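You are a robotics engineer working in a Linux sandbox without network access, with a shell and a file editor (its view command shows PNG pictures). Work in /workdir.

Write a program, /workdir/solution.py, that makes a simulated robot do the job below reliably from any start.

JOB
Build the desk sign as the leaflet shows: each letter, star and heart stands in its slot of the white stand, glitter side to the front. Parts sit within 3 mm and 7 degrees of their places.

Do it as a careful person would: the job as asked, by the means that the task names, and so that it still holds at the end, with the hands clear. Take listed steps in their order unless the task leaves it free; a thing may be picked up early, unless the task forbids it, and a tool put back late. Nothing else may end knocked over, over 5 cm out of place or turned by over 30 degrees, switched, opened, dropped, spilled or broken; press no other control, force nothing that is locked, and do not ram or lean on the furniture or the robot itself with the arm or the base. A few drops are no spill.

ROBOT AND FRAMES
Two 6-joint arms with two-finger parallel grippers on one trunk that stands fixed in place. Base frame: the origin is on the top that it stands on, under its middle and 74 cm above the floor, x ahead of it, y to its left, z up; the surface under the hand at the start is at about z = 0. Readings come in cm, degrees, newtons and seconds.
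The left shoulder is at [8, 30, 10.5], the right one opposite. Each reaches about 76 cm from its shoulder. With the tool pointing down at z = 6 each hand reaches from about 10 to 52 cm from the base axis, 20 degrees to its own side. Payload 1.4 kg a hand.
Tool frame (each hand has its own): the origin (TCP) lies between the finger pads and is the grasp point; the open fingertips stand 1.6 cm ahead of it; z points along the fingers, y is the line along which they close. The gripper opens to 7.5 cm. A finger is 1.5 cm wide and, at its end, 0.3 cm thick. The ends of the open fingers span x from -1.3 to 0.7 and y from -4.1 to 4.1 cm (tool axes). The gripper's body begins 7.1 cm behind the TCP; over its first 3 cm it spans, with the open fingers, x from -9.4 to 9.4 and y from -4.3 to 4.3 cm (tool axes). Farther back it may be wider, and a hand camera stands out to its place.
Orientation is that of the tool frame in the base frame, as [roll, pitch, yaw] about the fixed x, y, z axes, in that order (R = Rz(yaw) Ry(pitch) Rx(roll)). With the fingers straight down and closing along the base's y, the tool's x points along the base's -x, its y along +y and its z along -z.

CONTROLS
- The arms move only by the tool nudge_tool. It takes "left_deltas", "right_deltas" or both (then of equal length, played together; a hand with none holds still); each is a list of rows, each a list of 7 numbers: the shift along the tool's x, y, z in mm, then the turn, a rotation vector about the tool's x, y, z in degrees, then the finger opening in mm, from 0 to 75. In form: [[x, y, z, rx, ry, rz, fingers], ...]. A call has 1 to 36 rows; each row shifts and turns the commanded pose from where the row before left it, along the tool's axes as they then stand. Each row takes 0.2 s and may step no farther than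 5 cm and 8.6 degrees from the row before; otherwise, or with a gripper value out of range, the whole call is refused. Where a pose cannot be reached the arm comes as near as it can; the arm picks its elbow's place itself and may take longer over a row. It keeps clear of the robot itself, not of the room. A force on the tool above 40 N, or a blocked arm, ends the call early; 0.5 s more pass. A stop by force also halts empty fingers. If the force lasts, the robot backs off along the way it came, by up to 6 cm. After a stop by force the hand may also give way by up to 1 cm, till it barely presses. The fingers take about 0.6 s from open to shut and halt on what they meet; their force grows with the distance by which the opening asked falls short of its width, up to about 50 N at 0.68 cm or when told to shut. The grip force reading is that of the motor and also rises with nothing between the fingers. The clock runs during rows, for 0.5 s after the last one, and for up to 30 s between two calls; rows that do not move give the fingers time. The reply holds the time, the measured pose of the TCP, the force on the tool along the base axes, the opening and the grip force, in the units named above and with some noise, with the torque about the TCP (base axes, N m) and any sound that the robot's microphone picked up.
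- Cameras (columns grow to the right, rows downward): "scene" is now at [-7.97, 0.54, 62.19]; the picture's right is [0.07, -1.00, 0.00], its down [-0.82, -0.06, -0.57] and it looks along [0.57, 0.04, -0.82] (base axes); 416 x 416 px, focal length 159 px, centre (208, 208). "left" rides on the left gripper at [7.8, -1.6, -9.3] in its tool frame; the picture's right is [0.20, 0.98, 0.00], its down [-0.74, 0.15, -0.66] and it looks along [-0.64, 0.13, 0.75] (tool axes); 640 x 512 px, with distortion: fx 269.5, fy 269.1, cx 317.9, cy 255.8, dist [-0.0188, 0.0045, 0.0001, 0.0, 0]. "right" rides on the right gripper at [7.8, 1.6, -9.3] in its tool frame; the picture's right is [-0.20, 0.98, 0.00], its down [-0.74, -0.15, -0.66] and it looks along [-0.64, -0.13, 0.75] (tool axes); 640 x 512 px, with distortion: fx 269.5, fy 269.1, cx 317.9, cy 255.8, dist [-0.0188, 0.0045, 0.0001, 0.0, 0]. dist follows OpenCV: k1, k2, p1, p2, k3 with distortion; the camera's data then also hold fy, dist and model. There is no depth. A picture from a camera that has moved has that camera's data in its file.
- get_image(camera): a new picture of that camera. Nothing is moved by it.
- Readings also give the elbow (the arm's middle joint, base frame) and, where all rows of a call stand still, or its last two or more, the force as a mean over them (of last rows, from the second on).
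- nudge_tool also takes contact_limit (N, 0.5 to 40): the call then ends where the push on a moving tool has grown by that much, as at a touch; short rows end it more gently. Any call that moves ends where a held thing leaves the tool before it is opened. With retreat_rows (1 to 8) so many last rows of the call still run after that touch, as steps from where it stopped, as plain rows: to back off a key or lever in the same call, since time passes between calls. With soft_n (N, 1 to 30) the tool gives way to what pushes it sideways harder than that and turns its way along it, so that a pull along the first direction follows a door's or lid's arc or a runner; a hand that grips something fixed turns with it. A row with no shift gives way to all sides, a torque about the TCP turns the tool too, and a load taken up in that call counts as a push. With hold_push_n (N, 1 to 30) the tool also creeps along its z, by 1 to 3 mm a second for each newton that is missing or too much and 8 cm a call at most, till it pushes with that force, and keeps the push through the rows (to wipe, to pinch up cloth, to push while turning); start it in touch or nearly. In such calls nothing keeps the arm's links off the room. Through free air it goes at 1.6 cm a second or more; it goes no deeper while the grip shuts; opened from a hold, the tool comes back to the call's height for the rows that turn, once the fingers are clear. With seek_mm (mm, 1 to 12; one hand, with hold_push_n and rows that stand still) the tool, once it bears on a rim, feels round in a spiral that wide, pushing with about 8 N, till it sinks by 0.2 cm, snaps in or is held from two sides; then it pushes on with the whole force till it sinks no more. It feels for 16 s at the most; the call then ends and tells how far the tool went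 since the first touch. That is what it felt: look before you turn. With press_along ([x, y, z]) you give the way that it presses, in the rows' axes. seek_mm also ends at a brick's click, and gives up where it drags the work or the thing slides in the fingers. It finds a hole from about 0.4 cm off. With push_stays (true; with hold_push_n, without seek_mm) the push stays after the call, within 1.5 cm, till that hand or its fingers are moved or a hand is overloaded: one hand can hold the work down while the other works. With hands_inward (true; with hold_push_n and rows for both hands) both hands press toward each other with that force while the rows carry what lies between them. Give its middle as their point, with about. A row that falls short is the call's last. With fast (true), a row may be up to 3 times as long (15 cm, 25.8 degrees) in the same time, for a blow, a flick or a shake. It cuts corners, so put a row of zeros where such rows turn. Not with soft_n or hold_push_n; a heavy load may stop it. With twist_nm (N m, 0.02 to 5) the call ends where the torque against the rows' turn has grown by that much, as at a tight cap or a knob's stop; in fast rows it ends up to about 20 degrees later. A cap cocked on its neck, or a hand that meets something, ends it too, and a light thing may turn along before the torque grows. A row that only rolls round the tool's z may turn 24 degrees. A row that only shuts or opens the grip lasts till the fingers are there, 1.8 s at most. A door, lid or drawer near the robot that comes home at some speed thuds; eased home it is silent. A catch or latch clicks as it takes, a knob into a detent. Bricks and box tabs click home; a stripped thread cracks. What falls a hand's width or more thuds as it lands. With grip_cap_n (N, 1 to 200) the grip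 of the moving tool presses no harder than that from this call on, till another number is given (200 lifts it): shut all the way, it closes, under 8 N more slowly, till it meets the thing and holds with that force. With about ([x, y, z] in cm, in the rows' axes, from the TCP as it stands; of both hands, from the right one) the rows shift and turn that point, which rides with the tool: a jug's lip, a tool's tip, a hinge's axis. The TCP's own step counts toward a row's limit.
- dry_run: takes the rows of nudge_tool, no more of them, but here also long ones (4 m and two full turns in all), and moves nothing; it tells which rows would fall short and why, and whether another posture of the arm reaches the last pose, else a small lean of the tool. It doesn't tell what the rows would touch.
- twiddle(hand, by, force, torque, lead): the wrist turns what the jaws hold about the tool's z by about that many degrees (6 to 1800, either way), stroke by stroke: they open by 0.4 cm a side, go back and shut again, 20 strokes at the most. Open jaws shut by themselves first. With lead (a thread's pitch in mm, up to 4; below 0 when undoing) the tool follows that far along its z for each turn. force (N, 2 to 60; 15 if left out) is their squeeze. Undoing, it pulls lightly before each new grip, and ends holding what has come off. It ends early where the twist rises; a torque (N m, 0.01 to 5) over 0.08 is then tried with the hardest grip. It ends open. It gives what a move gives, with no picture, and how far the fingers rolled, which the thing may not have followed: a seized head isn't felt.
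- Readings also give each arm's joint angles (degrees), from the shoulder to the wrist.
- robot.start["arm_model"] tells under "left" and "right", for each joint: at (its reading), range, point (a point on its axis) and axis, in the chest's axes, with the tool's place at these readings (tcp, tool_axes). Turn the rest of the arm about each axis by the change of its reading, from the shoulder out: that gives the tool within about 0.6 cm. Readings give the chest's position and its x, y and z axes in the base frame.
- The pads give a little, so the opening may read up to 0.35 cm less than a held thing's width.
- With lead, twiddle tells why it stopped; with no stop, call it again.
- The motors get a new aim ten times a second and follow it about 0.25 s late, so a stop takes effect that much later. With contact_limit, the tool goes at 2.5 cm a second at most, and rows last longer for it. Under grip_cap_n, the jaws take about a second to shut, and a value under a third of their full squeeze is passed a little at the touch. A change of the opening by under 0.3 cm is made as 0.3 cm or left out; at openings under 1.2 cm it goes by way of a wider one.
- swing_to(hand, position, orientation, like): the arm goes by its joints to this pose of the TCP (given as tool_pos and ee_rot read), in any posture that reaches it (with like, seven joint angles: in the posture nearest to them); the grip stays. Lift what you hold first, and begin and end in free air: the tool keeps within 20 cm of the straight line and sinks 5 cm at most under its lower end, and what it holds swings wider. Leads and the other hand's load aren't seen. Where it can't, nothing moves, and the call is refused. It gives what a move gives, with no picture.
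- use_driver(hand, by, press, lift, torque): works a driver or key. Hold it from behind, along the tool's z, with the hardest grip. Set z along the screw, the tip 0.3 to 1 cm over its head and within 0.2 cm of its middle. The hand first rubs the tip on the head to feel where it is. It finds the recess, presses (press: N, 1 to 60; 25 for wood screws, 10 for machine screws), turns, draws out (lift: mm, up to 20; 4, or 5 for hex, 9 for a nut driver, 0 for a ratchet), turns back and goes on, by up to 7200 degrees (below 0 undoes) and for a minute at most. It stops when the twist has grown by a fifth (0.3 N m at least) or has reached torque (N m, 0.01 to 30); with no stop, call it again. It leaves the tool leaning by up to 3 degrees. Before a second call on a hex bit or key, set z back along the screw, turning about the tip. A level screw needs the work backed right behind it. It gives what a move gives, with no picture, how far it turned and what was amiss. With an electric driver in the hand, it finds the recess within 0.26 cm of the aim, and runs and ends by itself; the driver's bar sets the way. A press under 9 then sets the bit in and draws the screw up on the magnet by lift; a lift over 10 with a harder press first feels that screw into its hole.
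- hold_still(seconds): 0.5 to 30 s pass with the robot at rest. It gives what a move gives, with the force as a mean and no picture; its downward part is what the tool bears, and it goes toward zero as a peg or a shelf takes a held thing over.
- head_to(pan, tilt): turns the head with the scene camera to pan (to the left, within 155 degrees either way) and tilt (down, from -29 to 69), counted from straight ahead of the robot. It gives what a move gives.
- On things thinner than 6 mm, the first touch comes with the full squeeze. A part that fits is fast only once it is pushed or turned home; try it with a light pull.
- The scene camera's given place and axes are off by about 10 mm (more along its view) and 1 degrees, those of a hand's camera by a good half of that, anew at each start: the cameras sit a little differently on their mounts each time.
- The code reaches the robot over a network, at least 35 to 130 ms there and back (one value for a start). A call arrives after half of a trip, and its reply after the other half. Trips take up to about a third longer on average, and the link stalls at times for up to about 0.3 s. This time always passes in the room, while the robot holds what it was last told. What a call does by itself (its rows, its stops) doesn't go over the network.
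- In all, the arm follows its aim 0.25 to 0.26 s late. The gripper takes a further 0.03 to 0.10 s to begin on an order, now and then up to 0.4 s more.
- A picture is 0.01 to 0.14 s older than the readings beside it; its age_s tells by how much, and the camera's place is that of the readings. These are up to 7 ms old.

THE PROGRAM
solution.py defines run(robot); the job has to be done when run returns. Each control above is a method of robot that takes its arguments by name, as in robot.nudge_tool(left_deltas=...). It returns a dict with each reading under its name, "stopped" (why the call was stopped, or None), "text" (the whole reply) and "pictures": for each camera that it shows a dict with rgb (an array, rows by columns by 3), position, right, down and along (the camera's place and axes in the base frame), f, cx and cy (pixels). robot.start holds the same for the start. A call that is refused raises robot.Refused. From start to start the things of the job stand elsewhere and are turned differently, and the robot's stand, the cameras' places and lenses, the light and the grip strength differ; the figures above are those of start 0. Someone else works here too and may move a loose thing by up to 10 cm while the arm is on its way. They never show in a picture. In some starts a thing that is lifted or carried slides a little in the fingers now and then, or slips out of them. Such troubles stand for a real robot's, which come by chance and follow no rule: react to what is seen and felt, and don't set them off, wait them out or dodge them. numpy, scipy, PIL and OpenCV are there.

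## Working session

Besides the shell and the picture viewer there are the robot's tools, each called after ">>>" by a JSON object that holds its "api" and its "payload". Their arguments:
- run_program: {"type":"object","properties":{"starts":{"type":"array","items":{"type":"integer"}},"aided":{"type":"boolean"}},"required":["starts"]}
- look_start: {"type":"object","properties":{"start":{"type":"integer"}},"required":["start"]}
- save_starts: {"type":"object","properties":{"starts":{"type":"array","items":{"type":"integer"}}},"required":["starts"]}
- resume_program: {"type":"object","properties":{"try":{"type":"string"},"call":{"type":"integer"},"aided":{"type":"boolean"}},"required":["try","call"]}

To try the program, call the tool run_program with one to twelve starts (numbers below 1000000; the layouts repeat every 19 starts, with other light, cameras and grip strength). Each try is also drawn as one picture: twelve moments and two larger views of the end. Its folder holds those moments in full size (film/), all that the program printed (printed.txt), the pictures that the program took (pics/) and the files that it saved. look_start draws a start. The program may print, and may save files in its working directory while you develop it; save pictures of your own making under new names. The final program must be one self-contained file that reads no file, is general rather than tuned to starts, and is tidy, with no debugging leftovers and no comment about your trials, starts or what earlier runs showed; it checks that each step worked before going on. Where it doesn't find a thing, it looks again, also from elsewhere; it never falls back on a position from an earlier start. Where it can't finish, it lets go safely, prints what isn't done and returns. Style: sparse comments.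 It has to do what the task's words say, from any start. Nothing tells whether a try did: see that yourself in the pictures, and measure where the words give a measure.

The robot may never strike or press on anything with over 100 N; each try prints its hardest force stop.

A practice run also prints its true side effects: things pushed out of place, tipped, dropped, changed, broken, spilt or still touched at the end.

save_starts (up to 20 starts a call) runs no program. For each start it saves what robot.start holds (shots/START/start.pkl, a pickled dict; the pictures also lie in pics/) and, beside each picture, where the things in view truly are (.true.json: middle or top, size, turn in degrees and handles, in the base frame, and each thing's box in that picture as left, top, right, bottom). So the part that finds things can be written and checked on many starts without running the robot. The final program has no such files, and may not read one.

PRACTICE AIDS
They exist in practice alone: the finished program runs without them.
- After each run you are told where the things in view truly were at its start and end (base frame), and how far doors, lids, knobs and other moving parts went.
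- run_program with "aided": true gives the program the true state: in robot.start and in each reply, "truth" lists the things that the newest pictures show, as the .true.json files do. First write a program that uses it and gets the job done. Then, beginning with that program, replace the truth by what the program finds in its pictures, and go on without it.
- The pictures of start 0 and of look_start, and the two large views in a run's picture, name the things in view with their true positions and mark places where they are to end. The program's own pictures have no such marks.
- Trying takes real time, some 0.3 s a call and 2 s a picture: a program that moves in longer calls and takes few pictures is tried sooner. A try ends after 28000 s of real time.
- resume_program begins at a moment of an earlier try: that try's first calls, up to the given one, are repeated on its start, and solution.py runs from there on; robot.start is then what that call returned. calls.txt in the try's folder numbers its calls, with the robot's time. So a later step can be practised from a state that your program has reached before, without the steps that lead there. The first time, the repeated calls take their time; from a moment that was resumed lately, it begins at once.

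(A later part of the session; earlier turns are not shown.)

View /workdir/runs/002_start1/pics/000_scene.png

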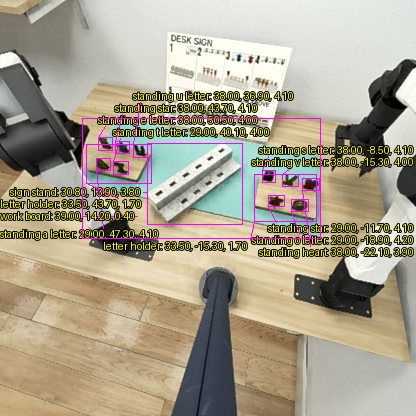

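```bash
cd /workdir; cat > tab.py <<'E'
import json,pickle
for i in range(20):
    t=json.load(open(f'shots/{i}/pics/000_scene.true.json'))['things']
    s=pickle.load(open(f'shots/{i}/start.pkl','rb'))
    print('==',i,s['left_tool_pos'],s['left_ee_rot'],s['right_tool_pos'],s['right_ee_rot'],s['head pan, tilt'],s['pictures']['scene']['position'],s['pictures']['scene']['f'],s['chest position'])
    for o in sorted(t,key=lambda o:o['name']):
        print('   ',o['name'],o['centre'],o['size'],o['yaw'],o['tilt'])
E
python3 tab.py | head -330
```

```text
== 0 [39.4, 29.54, 12.37] [-179.6, -1.0, -179.9] [39.82, -29.56, 12.42] [179.7, -0.7, 179.9] [3.9, 55.2] [-7.97  0.54 62.19] 158.7 [0.01, -0.0, 10.52]
    letter holder [33.5, 33.7, 1.7] [19.0, 13.0, 1.7] -90.0 0
    letter holder [33.5, -25.3, 1.7] [19.0, 13.0, 1.7] -90.0 0
    sign leaflet [67.8, 0.7, 13.3] [42.0, 19.3, 26.5] -90.0 0
    sign stand [32.0, 4.2, 3.9] [32.0, 9.8, 6.2] -90.0 0
    standing a letter [29.0, 37.3, 4.1] [4.5, 1.2, 5.5] -90.0 0
    standing e letter [38.0, 40.5, 4.0] [3.6, 1.2, 5.5] -90.0 0
    standing heart [38.0, -32.1, 3.9] [4.2, 1.2, 5.3] -90.0 0
    standing o letter [29.0, -28.9, 4.2] [4.3, 1.2, 5.8] -90.0 0
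    standing s letter [38.0, -18.5, 4.1] [3.6, 1.2, 5.6] 90.0 0
    standing star [29.0, -21.7, 4.1] [4.3, 1.2, 5.7] -90.0 0
    standing star [38.0, 33.7, 4.1] [4.3, 1.2, 5.7] -90.0 0
    standing t letter [29.0, 30.1, 4.0] [3.6, 1.2, 5.5] 90.0 0
    standing u letter [38.0, 26.9, 4.1] [3.6, 1.2, 5.5] 90.0 0
    standing v letter [38.0, -25.3, 4.0] [3.9, 1.2, 5.5] -90.0 0
    work board [39.0, 4.2, 0.4] [82.0, 34.0, 0.8] -90.0 0
== 1 [21.4, 51.58, 12.15] [179.7, -0.1, 180.0] [39.57, -29.6, 12.5] [179.6, -1.1, -179.8] [13.0, 61.4] [-8.96  1.63 61.37] 215.0 [-0.01, -0.01, 10.51]
    letter holder [33.5, 43.7, 1.7] [19.0, 13.0, 1.7] -90.0 0
    letter holder [33.5, -15.3, 1.7] [19.0, 13.0, 1.7] -90.0 0
    sign stand [30.8, 13.9, 3.8] [32.0, 9.8, 6.2] -34.0 0
    standing a letter [29.0, 47.3, 4.1] [4.5, 1.2, 5.5] -90.0 0
    standing e letter [38.0, 50.5, 4.0] [3.6, 1.2, 5.5] -90.0 0
    standing heart [38.0, -22.1, 3.9] [4.2, 1.2, 5.3] -90.0 0
    standing o letter [29.0, -18.9, 4.2] [4.3, 1.2, 5.8] -90.0 0
    standing s letter [38.0, -8.5, 4.1] [3.6, 1.2, 5.6] 90.0 0
    standing star [29.0, -11.7, 4.1] [4.3, 1.2, 5.7] -90.0 0
    standing star [38.0, 43.7, 4.1] [4.3, 1.2, 5.7] -90.0 0
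    standing t letter [29.0, 40.1, 4.0] [3.6, 1.2, 5.5] 90.0 0
    standing u letter [38.0, 36.9, 4.1] [3.6, 1.2, 5.5] 90.0 0
    standing v letter [38.0, -15.3, 4.0] [3.9, 1.2, 5.5] -90.0 0
    work board [39.0, 14.2, 0.4] [82.0, 34.0, 0.8] -90.0 0
== 2 [39.63, 29.53, 12.17] [-179.6, -0.4, -179.9] [39.72, -29.56, 12.45] [179.6, -1.0, 179.8] [8.4, 48.8] [-7.29  1.28 63.14] 197.6 [0.0, -0.0, 10.5]
    letter holder [28.5, 38.7, 1.7] [19.0, 13.0, 1.7] -90.0 0
    letter holder [28.5, -20.3, 1.7] [19.0, 13.0, 1.7] -90.0 0
    sign leaflet [62.9, 10.6, 13.3] [42.0, 19.3, 26.5] -90.0 0
    sign stand [27.0, 9.2, 3.9] [32.0, 9.8, 6.2] -90.0 0
    standing e letter [33.0, 45.5, 4.0] [3.6, 1.2, 5.5] -90.0 0
    standing heart [33.0, -27.1, 3.9] [4.2, 1.2, 5.3] -90.0 0
    standing o letter [24.0, -23.9, 4.2] [4.3, 1.2, 5.8] -90.0 0
    standing s letter [33.0, -13.5, 4.1] [3.6, 1.2, 5.6] 90.0 0
    standing star [24.0, -16.7, 4.1] [4.3, 1.2, 5.7] -90.0 0
    standing star [33.0, 38.7, 4.1] [4.3, 1.2, 5.7] -90.0 0
    standing t letter [24.0, 35.1, 4.0] [3.6, 1.2, 5.5] 90.0 0
    standing u letter [33.0, 31.9, 4.1] [3.6, 1.2, 5.5] 90.0 0
    standing v letter [33.0, -20.3, 4.0] [3.9, 1.2, 5.5] -90.0 0
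    work board [34.0, 9.2, 0.4] [82.0, 34.0, 0.8] -90.0 0
== 3 [39.75, 29.54, 11.33] [-179.5, -0.2, -180.0] [39.79, -29.6, 12.67] [179.7, -0.2, 179.8] [4.7, 63.5] [-9.1   0.57 61.11] 191.7 [0.0, -0.01, 10.5]
    letter holder [33.5, 33.7, 1.7] [19.0, 13.0, 1.7] -90.0 0
    letter holder [33.5, -25.3, 1.7] [19.0, 13.0, 1.7] -90.0 0
    sign leaflet [68.2, 1.0, 13.3] [42.0, 19.3, 26.5] -90.0 0
    sign stand [32.0, 4.2, 3.9] [32.0, 9.8, 6.2] -90.0 0
    standing a letter [29.0, 37.3, 4.1] [4.5, 1.2, 5.5] -90.0 0
    standing e letter [38.0, 40.5, 4.0] [3.6, 1.2, 5.5] -90.0 0
    standing heart [38.0, -32.1, 3.9] [4.2, 1.2, 5.3] -90.0 0
    standing o letter [29.0, -28.9, 4.2] [4.3, 1.2, 5.8] -90.0 0
    standing s letter [38.0, -18.5, 4.1] [3.6, 1.2, 5.6] 90.0 0
    standing star [29.0, -21.7, 4.1] [4.3, 1.2, 5.7] -90.0 0
    standing star [38.0, 33.7, 4.1] [4.3, 1.2, 5.7] -90.0 0
    standing t letter [29.0, 30.1, 4.0] [3.6, 1.2, 5.5] 90.0 0
    standing u letter [38.0, 26.9, 4.1] [3.6, 1.2, 5.5] 90.0 0
    standing v letter [38.0, -25.3, 4.0] [3.9, 1.2, 5.5] -90.0 0
    work board [39.0, 4.2, 0.4] [82.0, 34.0, 0.8] -90.0 0
== 4 [39.59, 29.59, 12.06] [-179.5, -0.5, -180.0] [39.66, -29.61, 12.4] [179.6, -1.1, 179.8] [12.4, 46.7] [-7.18  1.94 63.47] 164.3 [-0.0, 0.01, 10.49]
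    letter holder [28.5, 38.7, 1.7] [19.0, 13.0, 1.7] -90.0 0
    letter holder [28.5, -20.3, 1.7] [19.0, 13.0, 1.7] -90.0 0
    sign leaflet [62.8, 9.3, 13.3] [42.0, 19.3, 26.5] -92.0 0
    sign stand [27.0, 9.2, 3.9] [32.0, 9.8, 6.2] -90.0 0
    standing e letter [33.0, 45.5, 4.0] [3.6, 1.2, 5.5] -90.0 0
    standing heart [33.0, -27.1, 3.9] [4.2, 1.2, 5.3] -90.0 0
    standing o letter [24.0, -23.9, 4.2] [4.3, 1.2, 5.8] -90.0 0
    standing s letter [33.0, -13.5, 4.1] [3.6, 1.2, 5.6] 90.0 0
    standing star [24.0, -16.7, 4.1] [4.3, 1.2, 5.7] -90.0 0
    standing star [33.0, 38.7, 4.1] [4.3, 1.2, 5.7] -90.0 0
    standing t letter [24.0, 35.1, 4.0] [3.6, 1.2, 5.5] 90.0 0
    standing u letter [33.0, 31.9, 4.1] [3.6, 1.2, 5.5] 90.0 0
    standing v letter [33.0, -20.3, 4.0] [3.9, 1.2, 5.5] -90.0 0
    work board [34.0, 9.2, 0.4] [82.0, 34.0, 0.8] -90.0 0
== 5 [39.7, 29.56, 12.16] [-179.6, -0.3, -179.9] [39.87, -29.52, 12.44] [179.5, -0.6, 179.9] [8.1, 46.7] [-7.07  1.27 63.46] 211.6 [-0.0, -0.0, 10.5]
    letter holder [33.5, 38.7, 1.7] [19.0, 13.0, 1.7] -90.0 0
    letter holder [33.5, -20.3, 1.7] [19.0, 13.0, 1.7] -90.0 0
    sign leaflet [68.0, 7.6, 13.3] [42.0, 19.3, 26.5] -89.0 0
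    sign stand [32.0, 9.2, 3.9] [32.0, 9.8, 6.2] -90.0 0
    standing a letter [29.0, 42.3, 4.1] [4.5, 1.2, 5.5] -90.0 0
    standing e letter [38.0, 45.5, 4.0] [3.6, 1.2, 5.5] -90.0 0
    standing heart [38.0, -27.1, 3.9] [4.2, 1.2, 5.3] -90.0 0
    standing o letter [29.0, -23.9, 4.2] [4.3, 1.2, 5.8] -90.0 0
    standing s letter [38.0, -13.5, 4.1] [3.6, 1.2, 5.6] 90.0 0
    standing star [29.0, -16.7, 4.1] [4.3, 1.2, 5.7] -90.0 0
    standing star [38.0, 38.7, 4.1] [4.3, 1.2, 5.7] -90.0 0
    standing t letter [29.0, 35.1, 4.0] [3.6, 1.2, 5.5] 90.0 0
    standing u letter [38.0, 31.9, 4.1] [3.6, 1.2, 5.5] 90.0 0
    standing v letter [38.0, -20.3, 4.0] [3.9, 1.2, 5.5] -90.0 0
    work board [39.0, 9.2, 0.4] [82.0, 34.0, 0.8] -90.0 0
== 6 [39.75, 29.59, 11.72] [-179.6, -0.3, -179.8] [39.63, -29.52, 12.49] [179.6, -1.1, 180.0] [12.7, 49.3] [-7.46  1.92 63.06] 155.1 [-0.02, -0.0, 10.5]
    letter holder [28.5, 38.7, 1.7] [19.0, 13.0, 1.7] -90.0 0
    letter holder [28.5, -20.3, 1.7] [19.0, 13.0, 1.7] -90.0 0
    sign leaflet [62.6, 11.1, 13.3] [42.0, 19.3, 26.5] -91.0 0
    sign stand [30.2, 8.8, 3.9] [32.0, 9.8, 6.2] 44.0 0
    standing e letter [33.0, 45.5, 4.0] [3.6, 1.2, 5.5] -90.0 0
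    standing heart [33.0, -27.1, 3.9] [4.2, 1.2, 5.3] -90.0 0
    standing o letter [24.0, -23.9, 4.2] [4.3, 1.2, 5.8] -90.0 0
    standing s letter [33.0, -13.5, 4.1] [3.6, 1.2, 5.6] 90.0 0
    standing star [24.0, -16.7, 4.1] [4.3, 1.2, 5.7] -90.0 0
    standing star [33.0, 38.7, 4.1] [4.3, 1.2, 5.7] -90.0 0
    standing t letter [24.0, 35.1, 4.0] [3.6, 1.2, 5.5] 90.0 0
    standing u letter [33.0, 31.9, 4.1] [3.6, 1.2, 5.5] 90.0 0
    standing v letter [33.0, -20.3, 4.0] [3.9, 1.2, 5.5] -90.0 0
    work board [34.0, 9.2, 0.4] [82.0, 34.0, 0.8] -90.0 0
== 7 [39.71, 29.55, 12.2] [-179.7, -0.3, -180.0] [39.67, -29.58, 12.38] [179.6, -1.1, 179.9] [9.0, 60.4] [-8.72  1.15 61.49] 214.5 [-0.01, -0.02, 10.52]
    letter holder [28.5, 38.7, 1.7] [19.0, 13.0, 1.7] -90.0 0
    letter holder [28.5, -20.3, 1.7] [19.0, 13.0, 1.7] -90.0 0
    sign leaflet [62.5, 9.2, 13.3] [42.0, 19.3, 26.5] -90.0 0
    sign stand [28.6, 7.7, 3.9] [32.0, 9.8, 6.2] 64.0 0
    standing e letter [33.0, 45.5, 4.0] [3.6, 1.2, 5.5] -90.0 0
    standing heart [33.0, -27.1, 3.9] [4.2, 1.2, 5.3] -90.0 0
    standing o letter [24.0, -23.9, 4.2] [4.3, 1.2, 5.8] -90.0 0
    standing s letter [33.0, -13.5, 4.1] [3.6, 1.2, 5.6] 90.0 0
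    standing star [24.0, -16.7, 4.1] [4.3, 1.2, 5.7] -90.0 0
    standing star [33.0, 38.7, 4.1] [4.3, 1.2, 5.7] -90.0 0
    standing t letter [24.0, 35.1, 4.0] [3.6, 1.2, 5.5] 90.0 0
    standing u letter [33.0, 31.9, 4.1] [3.6, 1.2, 5.5] 90.0 0
    standing v letter [33.0, -20.3, 4.0] [3.9, 1.2, 5.5] -90.0 0
    work board [34.0, 9.2, 0.4] [82.0, 34.0, 0.8] -90.0 0
== 8 [39.46, 29.58, 12.57] [-179.6, -1.0, 180.0] [39.68, -29.54, 12.81] [179.5, -1.1, 179.9] [-1.6, 62.8] [-8.98 -0.2  61.19] 204.2 [0.0, -0.0, 10.5]
    letter holder [28.5, 28.7, 1.7] [19.0, 13.0, 1.7] -90.0 0
    letter holder [28.5, -30.3, 1.7] [19.0, 13.0, 1.7] -90.0 0
    sign leaflet [62.9, -2.1, 13.3] [42.0, 19.3, 26.5] -90.0 0
    sign stand [27.0, -0.8, 3.9] [32.0, 9.8, 6.2] -90.0 0
    standing a letter [24.0, 32.3, 4.1] [4.5, 1.2, 5.5] -90.0 0
    standing e letter [33.0, 35.5, 4.0] [3.6, 1.2, 5.5] -90.0 0
    standing heart [33.0, -37.1, 3.9] [4.2, 1.2, 5.3] -90.0 0
    standing o letter [24.0, -33.9, 4.2] [4.3, 1.2, 5.8] -90.0 0
    standing s letter [33.0, -23.5, 4.1] [3.6, 1.2, 5.6] 90.0 0
    standing star [24.0, -26.7, 4.1] [4.3, 1.2, 5.7] -90.0 0
    standing star [33.0, 28.7, 4.1] [4.3, 1.2, 5.7] -90.0 0
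    standing t letter [24.0, 25.1, 4.0] [3.6, 1.2, 5.5] 90.0 0
    standing u letter [33.0, 21.9, 4.1] [3.6, 1.2, 5.5] 90.0 0
    standing v letter [33.0, -30.3, 4.0] [3.9, 1.2, 5.5] -90.0 0
    work board [34.0, -0.8, 0.4] [82.0, 34.0, 0.8] -90.0 0
== 9 [22.75, 61.28, 10.3] [179.4, -0.2, -179.9] [39.66, -29.54, 12.46] [179.6, -1.0, 179.8] [19.9, 52.4] [-8.11  2.86 62.59] 174.7 [-0.01, -0.01, 10.5]
    letter holder [33.5, 48.7, 1.7] [19.0, 13.0, 1.7] -90.0 0
    letter holder [33.5, -10.3, 1.7] [19.0, 13.0, 1.7] -90.0 0
    sign stand [33.8, 19.1, 3.9] [32.0, 9.8, 6.2] 150.0 2
    standing a letter [29.0, 52.3, 4.1] [4.5, 1.2, 5.5] -90.0 0
    standing e letter [38.0, 55.5, 4.0] [3.6, 1.2, 5.5] -90.0 0
    standing heart [38.0, -17.1, 3.9] [4.2, 1.2, 5.3] -90.0 0
    standing o letter [29.0, -13.9, 4.2] [4.3, 1.2, 5.8] -90.0 0
    standing s letter [38.0, -3.5, 4.1] [3.6, 1.2, 5.6] 90.0 0
    standing star [29.0, -6.7, 4.1] [4.3, 1.2, 5.7] -90.0 0
    standing star [38.0, 48.7, 4.1] [4.3, 1.2, 5.7] -90.0 0
    standing t letter [29.0, 45.1, 4.0] [3.6, 1.2, 5.5] 90.0 0
    standing u letter [38.0, 41.9, 4.1] [3.6, 1.2, 5.5] 90.0 0
    standing v letter [38.0, -10.3, 4.0] [3.9, 1.2, 5.5] -90.0 0
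    work board [39.0, 19.2, 0.4] [82.0, 34.0, 0.8] -90.0 0
== 10 [39.69, 29.59, 12.05] [-179.6, -0.4, -179.9] [39.69, -29.6, 12.42] [179.7, -1.0, 179.9] [0.8, 48.4] [-7.16  0.13 63.2 ] 178.8 [-0.01, 0.01, 10.51]
    letter holder [28.5, 28.7, 1.7] [19.0, 13.0, 1.7] -90.0 0
    letter holder [28.5, -30.3, 1.7] [19.0, 13.0, 1.7] -90.0 0
    sign leaflet [62.7, -1.6, 13.3] [42.0, 19.3, 26.5] -91.0 0
    sign stand [25.6, -0.2, 3.9] [32.0, 9.8, 6.2] -81.0 0
    standing a letter [24.0, 32.3, 4.1] [4.5, 1.2, 5.5] -90.0 0
    standing e letter [33.0, 35.5, 4.0] [3.6, 1.2, 5.5] -90.0 0
    standing heart [33.0, -37.1, 3.9] [4.2, 1.2, 5.3] -90.0 0
    standing o letter [24.0, -33.9, 4.2] [4.3, 1.2, 5.8] -90.0 0
    standing s letter [33.0, -23.5, 4.1] [3.6, 1.2, 5.6] 90.0 0
    standing star [24.0, -26.7, 4.1] [4.3, 1.2, 5.7] -90.0 0
    standing star [33.0, 28.7, 4.1] [4.3, 1.2, 5.7] -90.0 0
    standing t letter [24.0, 25.1, 4.0] [3.6, 1.2, 5.5] 90.0 0
    standing u letter [33.0, 21.9, 4.1] [3.6, 1.2, 5.5] 90.0 0
    standing v letter [33.0, -30.3, 4.0] [3.9, 1.2, 5.5] -90.0 0
    work board [34.0, -0.8, 0.4] [82.0, 34.0, 0.8] -90.0 0
== 11 [39.66, 29.53, 12.12] [-179.6, -0.4, -180.0] [39.67, -29.55, 12.44] [179.4, -1.0, -179.1] [7.9, 50.7] [-7.49  1.18 62.86] 211.1 [0.01, 0.0, 10.48]
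    letter holder [33.5, 38.7, 1.7] [19.0, 13.0, 1.7] -90.0 0
    letter holder [33.5, -20.3, 1.7] [19.0, 13.0, 1.7] -90.0 0
    sign leaflet [67.5, 9.3, 13.3] [42.0, 19.3, 26.5] -90.0 0
    sign stand [35.6, 9.6, 3.9] [32.0, 9.8, 6.2] 95.0 0
    standing a letter [29.0, 42.3, 4.1] [4.5, 1.2, 5.5] -90.0 0
    standing e letter [38.0, 45.5, 4.0] [3.6, 1.2, 5.5] -90.0 0
    standing heart [38.0, -27.1, 3.9] [4.2, 1.2, 5.3] -90.0 0
    standing o letter [29.0, -23.9, 4.2] [4.3, 1.2, 5.8] -90.0 0
    standing s letter [38.0, -13.5, 4.1] [3.6, 1.2, 5.6] 90.0 0
    standing star [29.0, -16.7, 4.1] [4.3, 1.2, 5.7] -90.0 0
    standing star [38.0, 38.7, 4.1] [4.3, 1.2, 5.7] -90.0 0
    standing t letter [29.0, 35.1, 4.0] [3.6, 1.2, 5.5] 90.0 0
    standing u letter [38.0, 31.9, 4.1] [3.6, 1.2, 5.5] 90.0 0
    standing v letter [38.0, -20.3, 4.0] [3.9, 1.2, 5.5] -90.0 0
    work board [39.0, 9.2, 0.4] [82.0, 34.0, 0.8] -90.0 0
== 12 [18.73, 53.11, 12.06] [179.4, -0.3, -179.8] [39.7, -29.53, 12.44] [179.6, -0.9, 179.9] [15.7, 54.0] [-8.1   2.22 62.37] 187.2 [-0.01, 0.02, 10.49]
    letter holder [33.5, 48.7, 1.7] [19.0, 13.0, 1.7] -90.0 0
    letter holder [33.5, -10.3, 1.7] [19.0, 13.0, 1.7] -90.0 0
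    sign stand [32.0, 19.2, 3.9] [32.0, 9.8, 6.2] -90.0 0
    standing a letter [29.0, 52.3, 4.1] [4.5, 1.2, 5.5] -90.0 0
    standing e letter [38.0, 55.5, 4.0] [3.6, 1.2, 5.5] -90.0 0
    standing heart [38.0, -17.1, 3.9] [4.2, 1.2, 5.3] -90.0 0
    standing o letter [29.0, -13.9, 4.2] [4.3, 1.2, 5.8] -90.0 0
    standing s letter [38.0, -3.5, 4.1] [3.6, 1.2, 5.6] 90.0 0
    standing star [29.0, -6.7, 4.1] [4.3, 1.2, 5.7] -90.0 0
    standing star [38.0, 48.7, 4.1] [4.3, 1.2, 5.7] -90.0 0
    standing t letter [29.0, 45.1, 4.0] [3.6, 1.2, 5.5] 90.0 0
    standing u letter [38.0, 41.9, 4.1] [3.6, 1.2, 5.5] 90.0 0
    standing v letter [38.0, -10.3, 4.0] [3.9, 1.2, 5.5] -90.0 0
    work board [39.0, 19.2, 0.4] [82.0, 34.0, 0.8] -90.0 0
== 13 [18.68, 53.04, 12.52] [179.6, -0.4, -179.9] [39.59, -29.56, 12.46] [179.6, -1.1, 179.5] [17.2, 65.5] [-9.66  1.96 60.88] 160.6 [-0.01, 0.0, 10.5]
    letter holder [33.5, 48.7, 1.7] [19.0, 13.0, 1.7] -90.0 0
    letter holder [33.5, -10.3, 1.7] [19.0, 13.0, 1.7] -90.0 0
    sign stand [32.0, 19.2, 3.9] [32.0, 9.8, 6.2] -90.0 0
    standing a letter [29.0, 52.3, 4.1] [4.5, 1.2, 5.5] -90.0 0
    standing e letter [38.0, 55.5, 4.0] [3.6, 1.2, 5.5] -90.0 0
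    standing heart [38.0, -17.1, 3.9] [4.2, 1.2, 5.3] -90.0 0
    standing o letter [29.0, -13.9, 4.2] [4.3, 1.2, 5.8] -90.0 0
    standing s letter [38.0, -3.5, 4.1] [3.6, 1.2, 5.6] 90.0 0
    standing star [29.0, -6.7, 4.1] [4.3, 1.2, 5.7] -90.0 0
    standing star [38.0, 48.7, 4.1] [4.3, 1.2, 5.7] -90.0 0
    standing t letter [29.0, 45.1, 4.0] [3.6, 1.2, 5.5] 90.0 0
    standing u letter [38.0, 41.9, 4.1] [3.6, 1.2, 5.5] 90.0 0
    standing v letter [38.0, -10.3, 4.0] [3.9, 1.2, 5.5] -90.0 0
    work board [39.0, 19.2, 0.4] [82.0, 34.0, 0.8] -90.0 0
== 14 [39.57, 29.54, 12.65] [-179.6, -0.6, -179.8] [39.49, -29.59, 12.91] [179.7, -1.1, 179.9] [10.6, 61.4] [-8.9   1.33 61.37] 168.5 [-0.01, -0.01, 10.51]
    letter holder [28.5, 38.7, 1.7] [19.0, 13.0, 1.7] -90.0 0
    letter holder [28.5, -20.3, 1.7] [19.0, 13.0, 1.7] -90.0 0
    sign leaflet [62.5, 9.2, 13.3] [42.0, 19.3, 26.5] -90.0 0
    sign stand [27.0, 9.2, 3.9] [32.0, 9.8, 6.2] -90.0 0
    standing e letter [33.0, 45.5, 4.0] [3.6, 1.2, 5.5] -90.0 0
    standing heart [33.0, -27.1, 3.9] [4.2, 1.2, 5.3] -90.0 0
    standing o letter [24.0, -23.9, 4.2] [4.3, 1.2, 5.8] -90.0 0
    standing s letter [33.0, -13.5, 4.1] [3.6, 1.2, 5.6] 90.0 0
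    standing star [24.0, -16.7, 4.1] [4.3, 1.2, 5.7] -90.0 0
    standing star [33.0, 38.7, 4.1] [4.3, 1.2, 5.7] -90.0 0
    standing t letter [24.0, 35.1, 4.0] [3.6, 1.2, 5.5] 90.0 0
    standing u letter [33.0, 31.9, 4.1] [3.6, 1.2, 5.5] 90.0 0
    standing v letter [33.0, -20.3, 4.0] [3.9, 1.2, 5.5] -90.0 0
    work board [34.0, 9.2, 0.4] [82.0, 34.0, 0.8] -90.0 0
== 15 [39.64, 29.53, 12.18] [-179.5, -0.5, 180.0] [39.43, -29.61, 12.54] [179.7, -1.5, -179.0] [-3.0, 48.9] [-7.21 -0.46 63.13] 165.8 [0.0, 0.01, 10.51]
    letter holder [28.5, 28.7, 1.7] [19.0, 13.0, 1.7] -90.0 0
    letter holder [28.5, -30.3, 1.7] [19.0, 13.0, 1.7] -90.0 0
    sign leaflet [62.5, -0.8, 13.3] [42.0, 19.3, 26.5] -90.0 0
    sign stand [27.0, -0.8, 3.9] [32.0, 9.8, 6.2] -90.0 0
    standing a letter [24.0, 32.3, 4.1] [4.5, 1.2, 5.5] -90.0 0
    standing e letter [33.0, 35.5, 4.0] [3.6, 1.2, 5.5] -90.0 0
    standing heart [33.0, -37.1, 3.9] [4.2, 1.2, 5.3] -90.0 0
    standing o letter [24.0, -33.9, 4.2] [4.3, 1.2, 5.8] -90.0 0
    standing s letter [33.0, -23.5, 4.1] [3.6, 1.2, 5.6] 90.0 0
    standing star [24.0, -26.7, 4.1] [4.3, 1.2, 5.7] -90.0 0
    standing star [33.0, 28.7, 4.1] [4.3, 1.2, 5.7] -90.0 0
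    standing t letter [24.0, 25.1, 4.0] [3.6, 1.2, 5.5] 90.0 0
    standing u letter [33.0, 21.9, 4.1] [3.6, 1.2, 5.5] 90.0 0
    standing v letter [33.0, -30.3, 4.0] [3.9, 1.2, 5.5] -90.0 0
    work board [34.0, -0.8, 0.4] [82.0, 34.0, 0.8] -90.0 0
== 16 [39.64, 29.56, 12.14] [-179.6, -0.5, 180.0] [39.7, -29.64, 12.49] [179.7, -0.9, -179.4] [6.9, 57.9] [-8.24  0.95 61.63] 160.2 [-0.02, 0.0, 10.49]
    letter holder [28.5, 38.7, 1.7] [19.0, 13.0, 1.7] -90.0 0
    letter holder [28.5, -20.3, 1.7] [19.0, 13.0, 1.7] -90.0 0
    sign leaflet [62.5, 9.2, 13.3] [42.0, 19.3, 26.5] -90.0 0
    sign stand [27.0, 9.2, 3.9] [32.0, 9.8, 6.2] -90.0 0
    standing e letter [33.0, 45.5, 4.0] [3.6, 1.2, 5.5] -90.0 0
    standing heart [33.0, -27.1, 3.9] [4.2, 1.2, 5.3] -90.0 0
    standing o letter [24.0, -23.9, 4.2] [4.3, 1.2, 5.8] -90.0 0
    standing s letter [33.0, -13.5, 4.1] [3.6, 1.2, 5.6] 90.0 0
    standing star [24.0, -16.7, 4.1] [4.3, 1.2, 5.7] -90.0 0
    standing star [33.0, 38.7, 4.1] [4.3, 1.2, 5.7] -90.0 0
    standing t letter [24.0, 35.1, 4.0] [3.6, 1.2, 5.5] 90.0 0
    standing u letter [33.0, 31.9, 4.1] [3.6, 1.2, 5.5] 90.0 0
    standing v letter [33.0, -20.3, 4.0] [3.9, 1.2, 5.5] -90.0 0
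    work board [34.0, 9.2, 0.4] [82.0, 34.0, 0.8] -90.0 0
== 17 [39.69, 29.6, 12.09] [-179.6, -0.4, -179.8] [39.7, -29.54, 12.44] [179.6, -0.9, 179.8] [0.4, 62.2] [-8.900e+00  6.000e-02  6.127e+01] 156.6 [0.01, -0.01, 10.51]
    letter holder [28.5, 28.7, 1.7] [19.0, 13.0, 1.7] -90.0 0
    letter holder [28.5, -30.3, 1.7] [19.0, 13.0, 1.7] -90.0 0
    sign leaflet [62.5, -0.8, 13.3] [42.0, 19.3, 26.5] -90.0 0
    sign stand [27.0, -0.8, 3.9] [32.0, 9.8, 6.2] -90.0 0
    standing a letter [24.0, 32.3, 4.1] [4.5, 1.2, 5.5] -90.0 0
    standing e letter [33.0, 35.5, 4.0] [3.6, 1.2, 5.5] -90.0 0
    standing heart [33.0, -37.1, 3.9] [4.2, 1.2, 5.3] -90.0 0
    standing o letter [24.0, -33.9, 4.2] [4.3, 1.2, 5.8] -90.0 0
    standing s letter [33.0, -23.5, 4.1] [3.6, 1.2, 5.6] 90.0 0
    standing star [24.0, -26.7, 4.1] [4.3, 1.2, 5.7] -90.0 0
    standing star [33.0, 28.7, 4.1] [4.3, 1.2, 5.7] -90.0 0
    standing t letter [24.0, 25.1, 4.0] [3.6, 1.2, 5.5] 90.0 0
    standing u letter [33.0, 21.9, 4.1] [3.6, 1.2, 5.5] 90.0 0
    standing v letter [33.0, -30.3, 4.0] [3.9, 1.2, 5.5] -90.0 0
    work board [34.0, -0.8, 0.4] [82.0, 34.0, 0.8] -90.0 0
== 18 [39.93, 29.52, 12.89] [-179.5, 0.4, -179.9] [39.46, -29.52, 12.53] [179.5, -1.4, -179.9] [-1.8, 53.6] [-7.77 -0.26 62.42] 172.7 [-0.01, -0.0, 10.51]
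    letter holder [28.5, -30.3, 1.7] [19.0, 13.0, 1.7] -90.0 0
    letter holder [28.5, 28.7, 1.7] [19.0, 13.0, 1.7] -90.0 0
    sign leaflet [62.5, -0.8, 13.3] [42.0, 19.3, 26.5] -90.0 0
    sign stand [27.0, -0.8, 3.9] [32.0, 9.8, 6.2] -90.0 0
    standing a letter [24.0, 32.3, 4.1] [4.5, 1.2, 5.5] -90.0 0
    standing e letter [33.0, 35.5, 4.0] [3.6, 1.2, 5.5] -90.0 0
    standing heart [33.0, -37.1, 3.9] [4.2, 1.2, 5.3] -90.0 0
    standing o letter [24.0, -33.9, 4.2] [4.3, 1.2, 5.8] -90.0 0
    standing s letter [33.0, -23.5, 4.1] [3.6, 1.2, 5.6] 90.0 0
    standing star [24.0, -26.7, 4.1] [4.3, 1.2, 5.7] -90.0 0
    standing star [33.0, 28.7, 4.1] [4.3, 1.2, 5.7] -90.0 0
    standing t letter [24.0, 25.1, 4.0] [3.6, 1.2, 5.5] 90.0 0
    standing u letter [33.0, 21.9, 4.1] [3.6, 1.2, 5.5] 90.0 0
    standing v letter [33.0, -30.3, 4.0] [3.9, 1.2, 5.5] -90.0 0
    work board [34.0, -0.8, 0.4] [82.0, 34.0, 0.8] -90.0 0
== 19 [39.33, 29.52, 12.35] [-179.6, -1.0, -179.9] [39.82, -29.55, 12.41] [179.7, -0.7, 179.9] [5.0, 47.8] [-7.13  0.78 63.29] 214.3 [-0.01, -0.01, 10.49]
    letter holder [33.5, 33.7, 1.7] [19.0, 13.0, 1.7] -90.0 0
    letter holder [33.5, -25.3, 1.7] [19.0, 13.0, 1.7] -90.0 0
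    sign leaflet [67.8, 0.7, 13.3] [42.0, 19.3, 26.5] -90.0 0
    sign stand [32.0, 4.2, 3.9] [32.0, 9.8, 6.2] -90.0 0
    standing a letter [29.0, 37.3, 4.1] [4.5, 1.2, 5.5] -90.0 0
    standing e letter [38.0, 40.5, 4.0] [3.6, 1.2, 5.5] -90.0 0
    standing heart [38.0, -32.1, 3.9] [4.2, 1.2, 5.3] -90.0 0
    standing o letter [29.0, -28.9, 4.2] [4.3, 1.2, 5.8] -90.0 0
    standing s letter [38.0, -18.5, 4.1] [3.6, 1.2, 5.6] 90.0 0
    standing star [29.0, -21.7, 4.1] [4.3, 1.2, 5.7] -90.0 0
    standing star [38.0, 33.7, 4.1] [4.3, 1.2, 5.7] -90.0 0
    standing t letter [29.0, 30.1, 4.0] [3.6, 1.2, 5.5] 90.0 0
    standing u letter [38.0, 26.9, 4.1] [3.6, 1.2, 5.5] 90.0 0
    standing v letter [38.0, -25.3, 4.0] [3.9, 1.2, 5.5] -90.0 0
    work board [39.0, 4.2, 0.4] [82.0, 34.0, 0.8] -90.0 0
```

```bash
cd /workdir; python3 -c "
import pickle,numpy as np,cv2
ims=[]
for i in range(20):
    s=pickle.load(open(f'shots/{i}/start.pkl','rb'))
    im=s['pictures']['scene']['rgb'].copy()
    cv2.putText(im,str(i),(5,400),0,1,(255,0,0),2)
    ims.append(im)
g=np.vstack([np.hstack(ims[r*5:r*5+5]) for r in range(4)])
cv2.imwrite('all_scene.png',g[...,::-1])
s=pickle.load(open(f'shots/0/start.pkl','rb'))
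im=s['pictures']['scene']['rgb'][95:250,105:315]
cv2.imwrite('z.png',cv2.resize(im,None,fx=6,fy=6,interpolation=cv2.INTER_CUBIC)[...,::-1])
"
```

```text
(no output)
```

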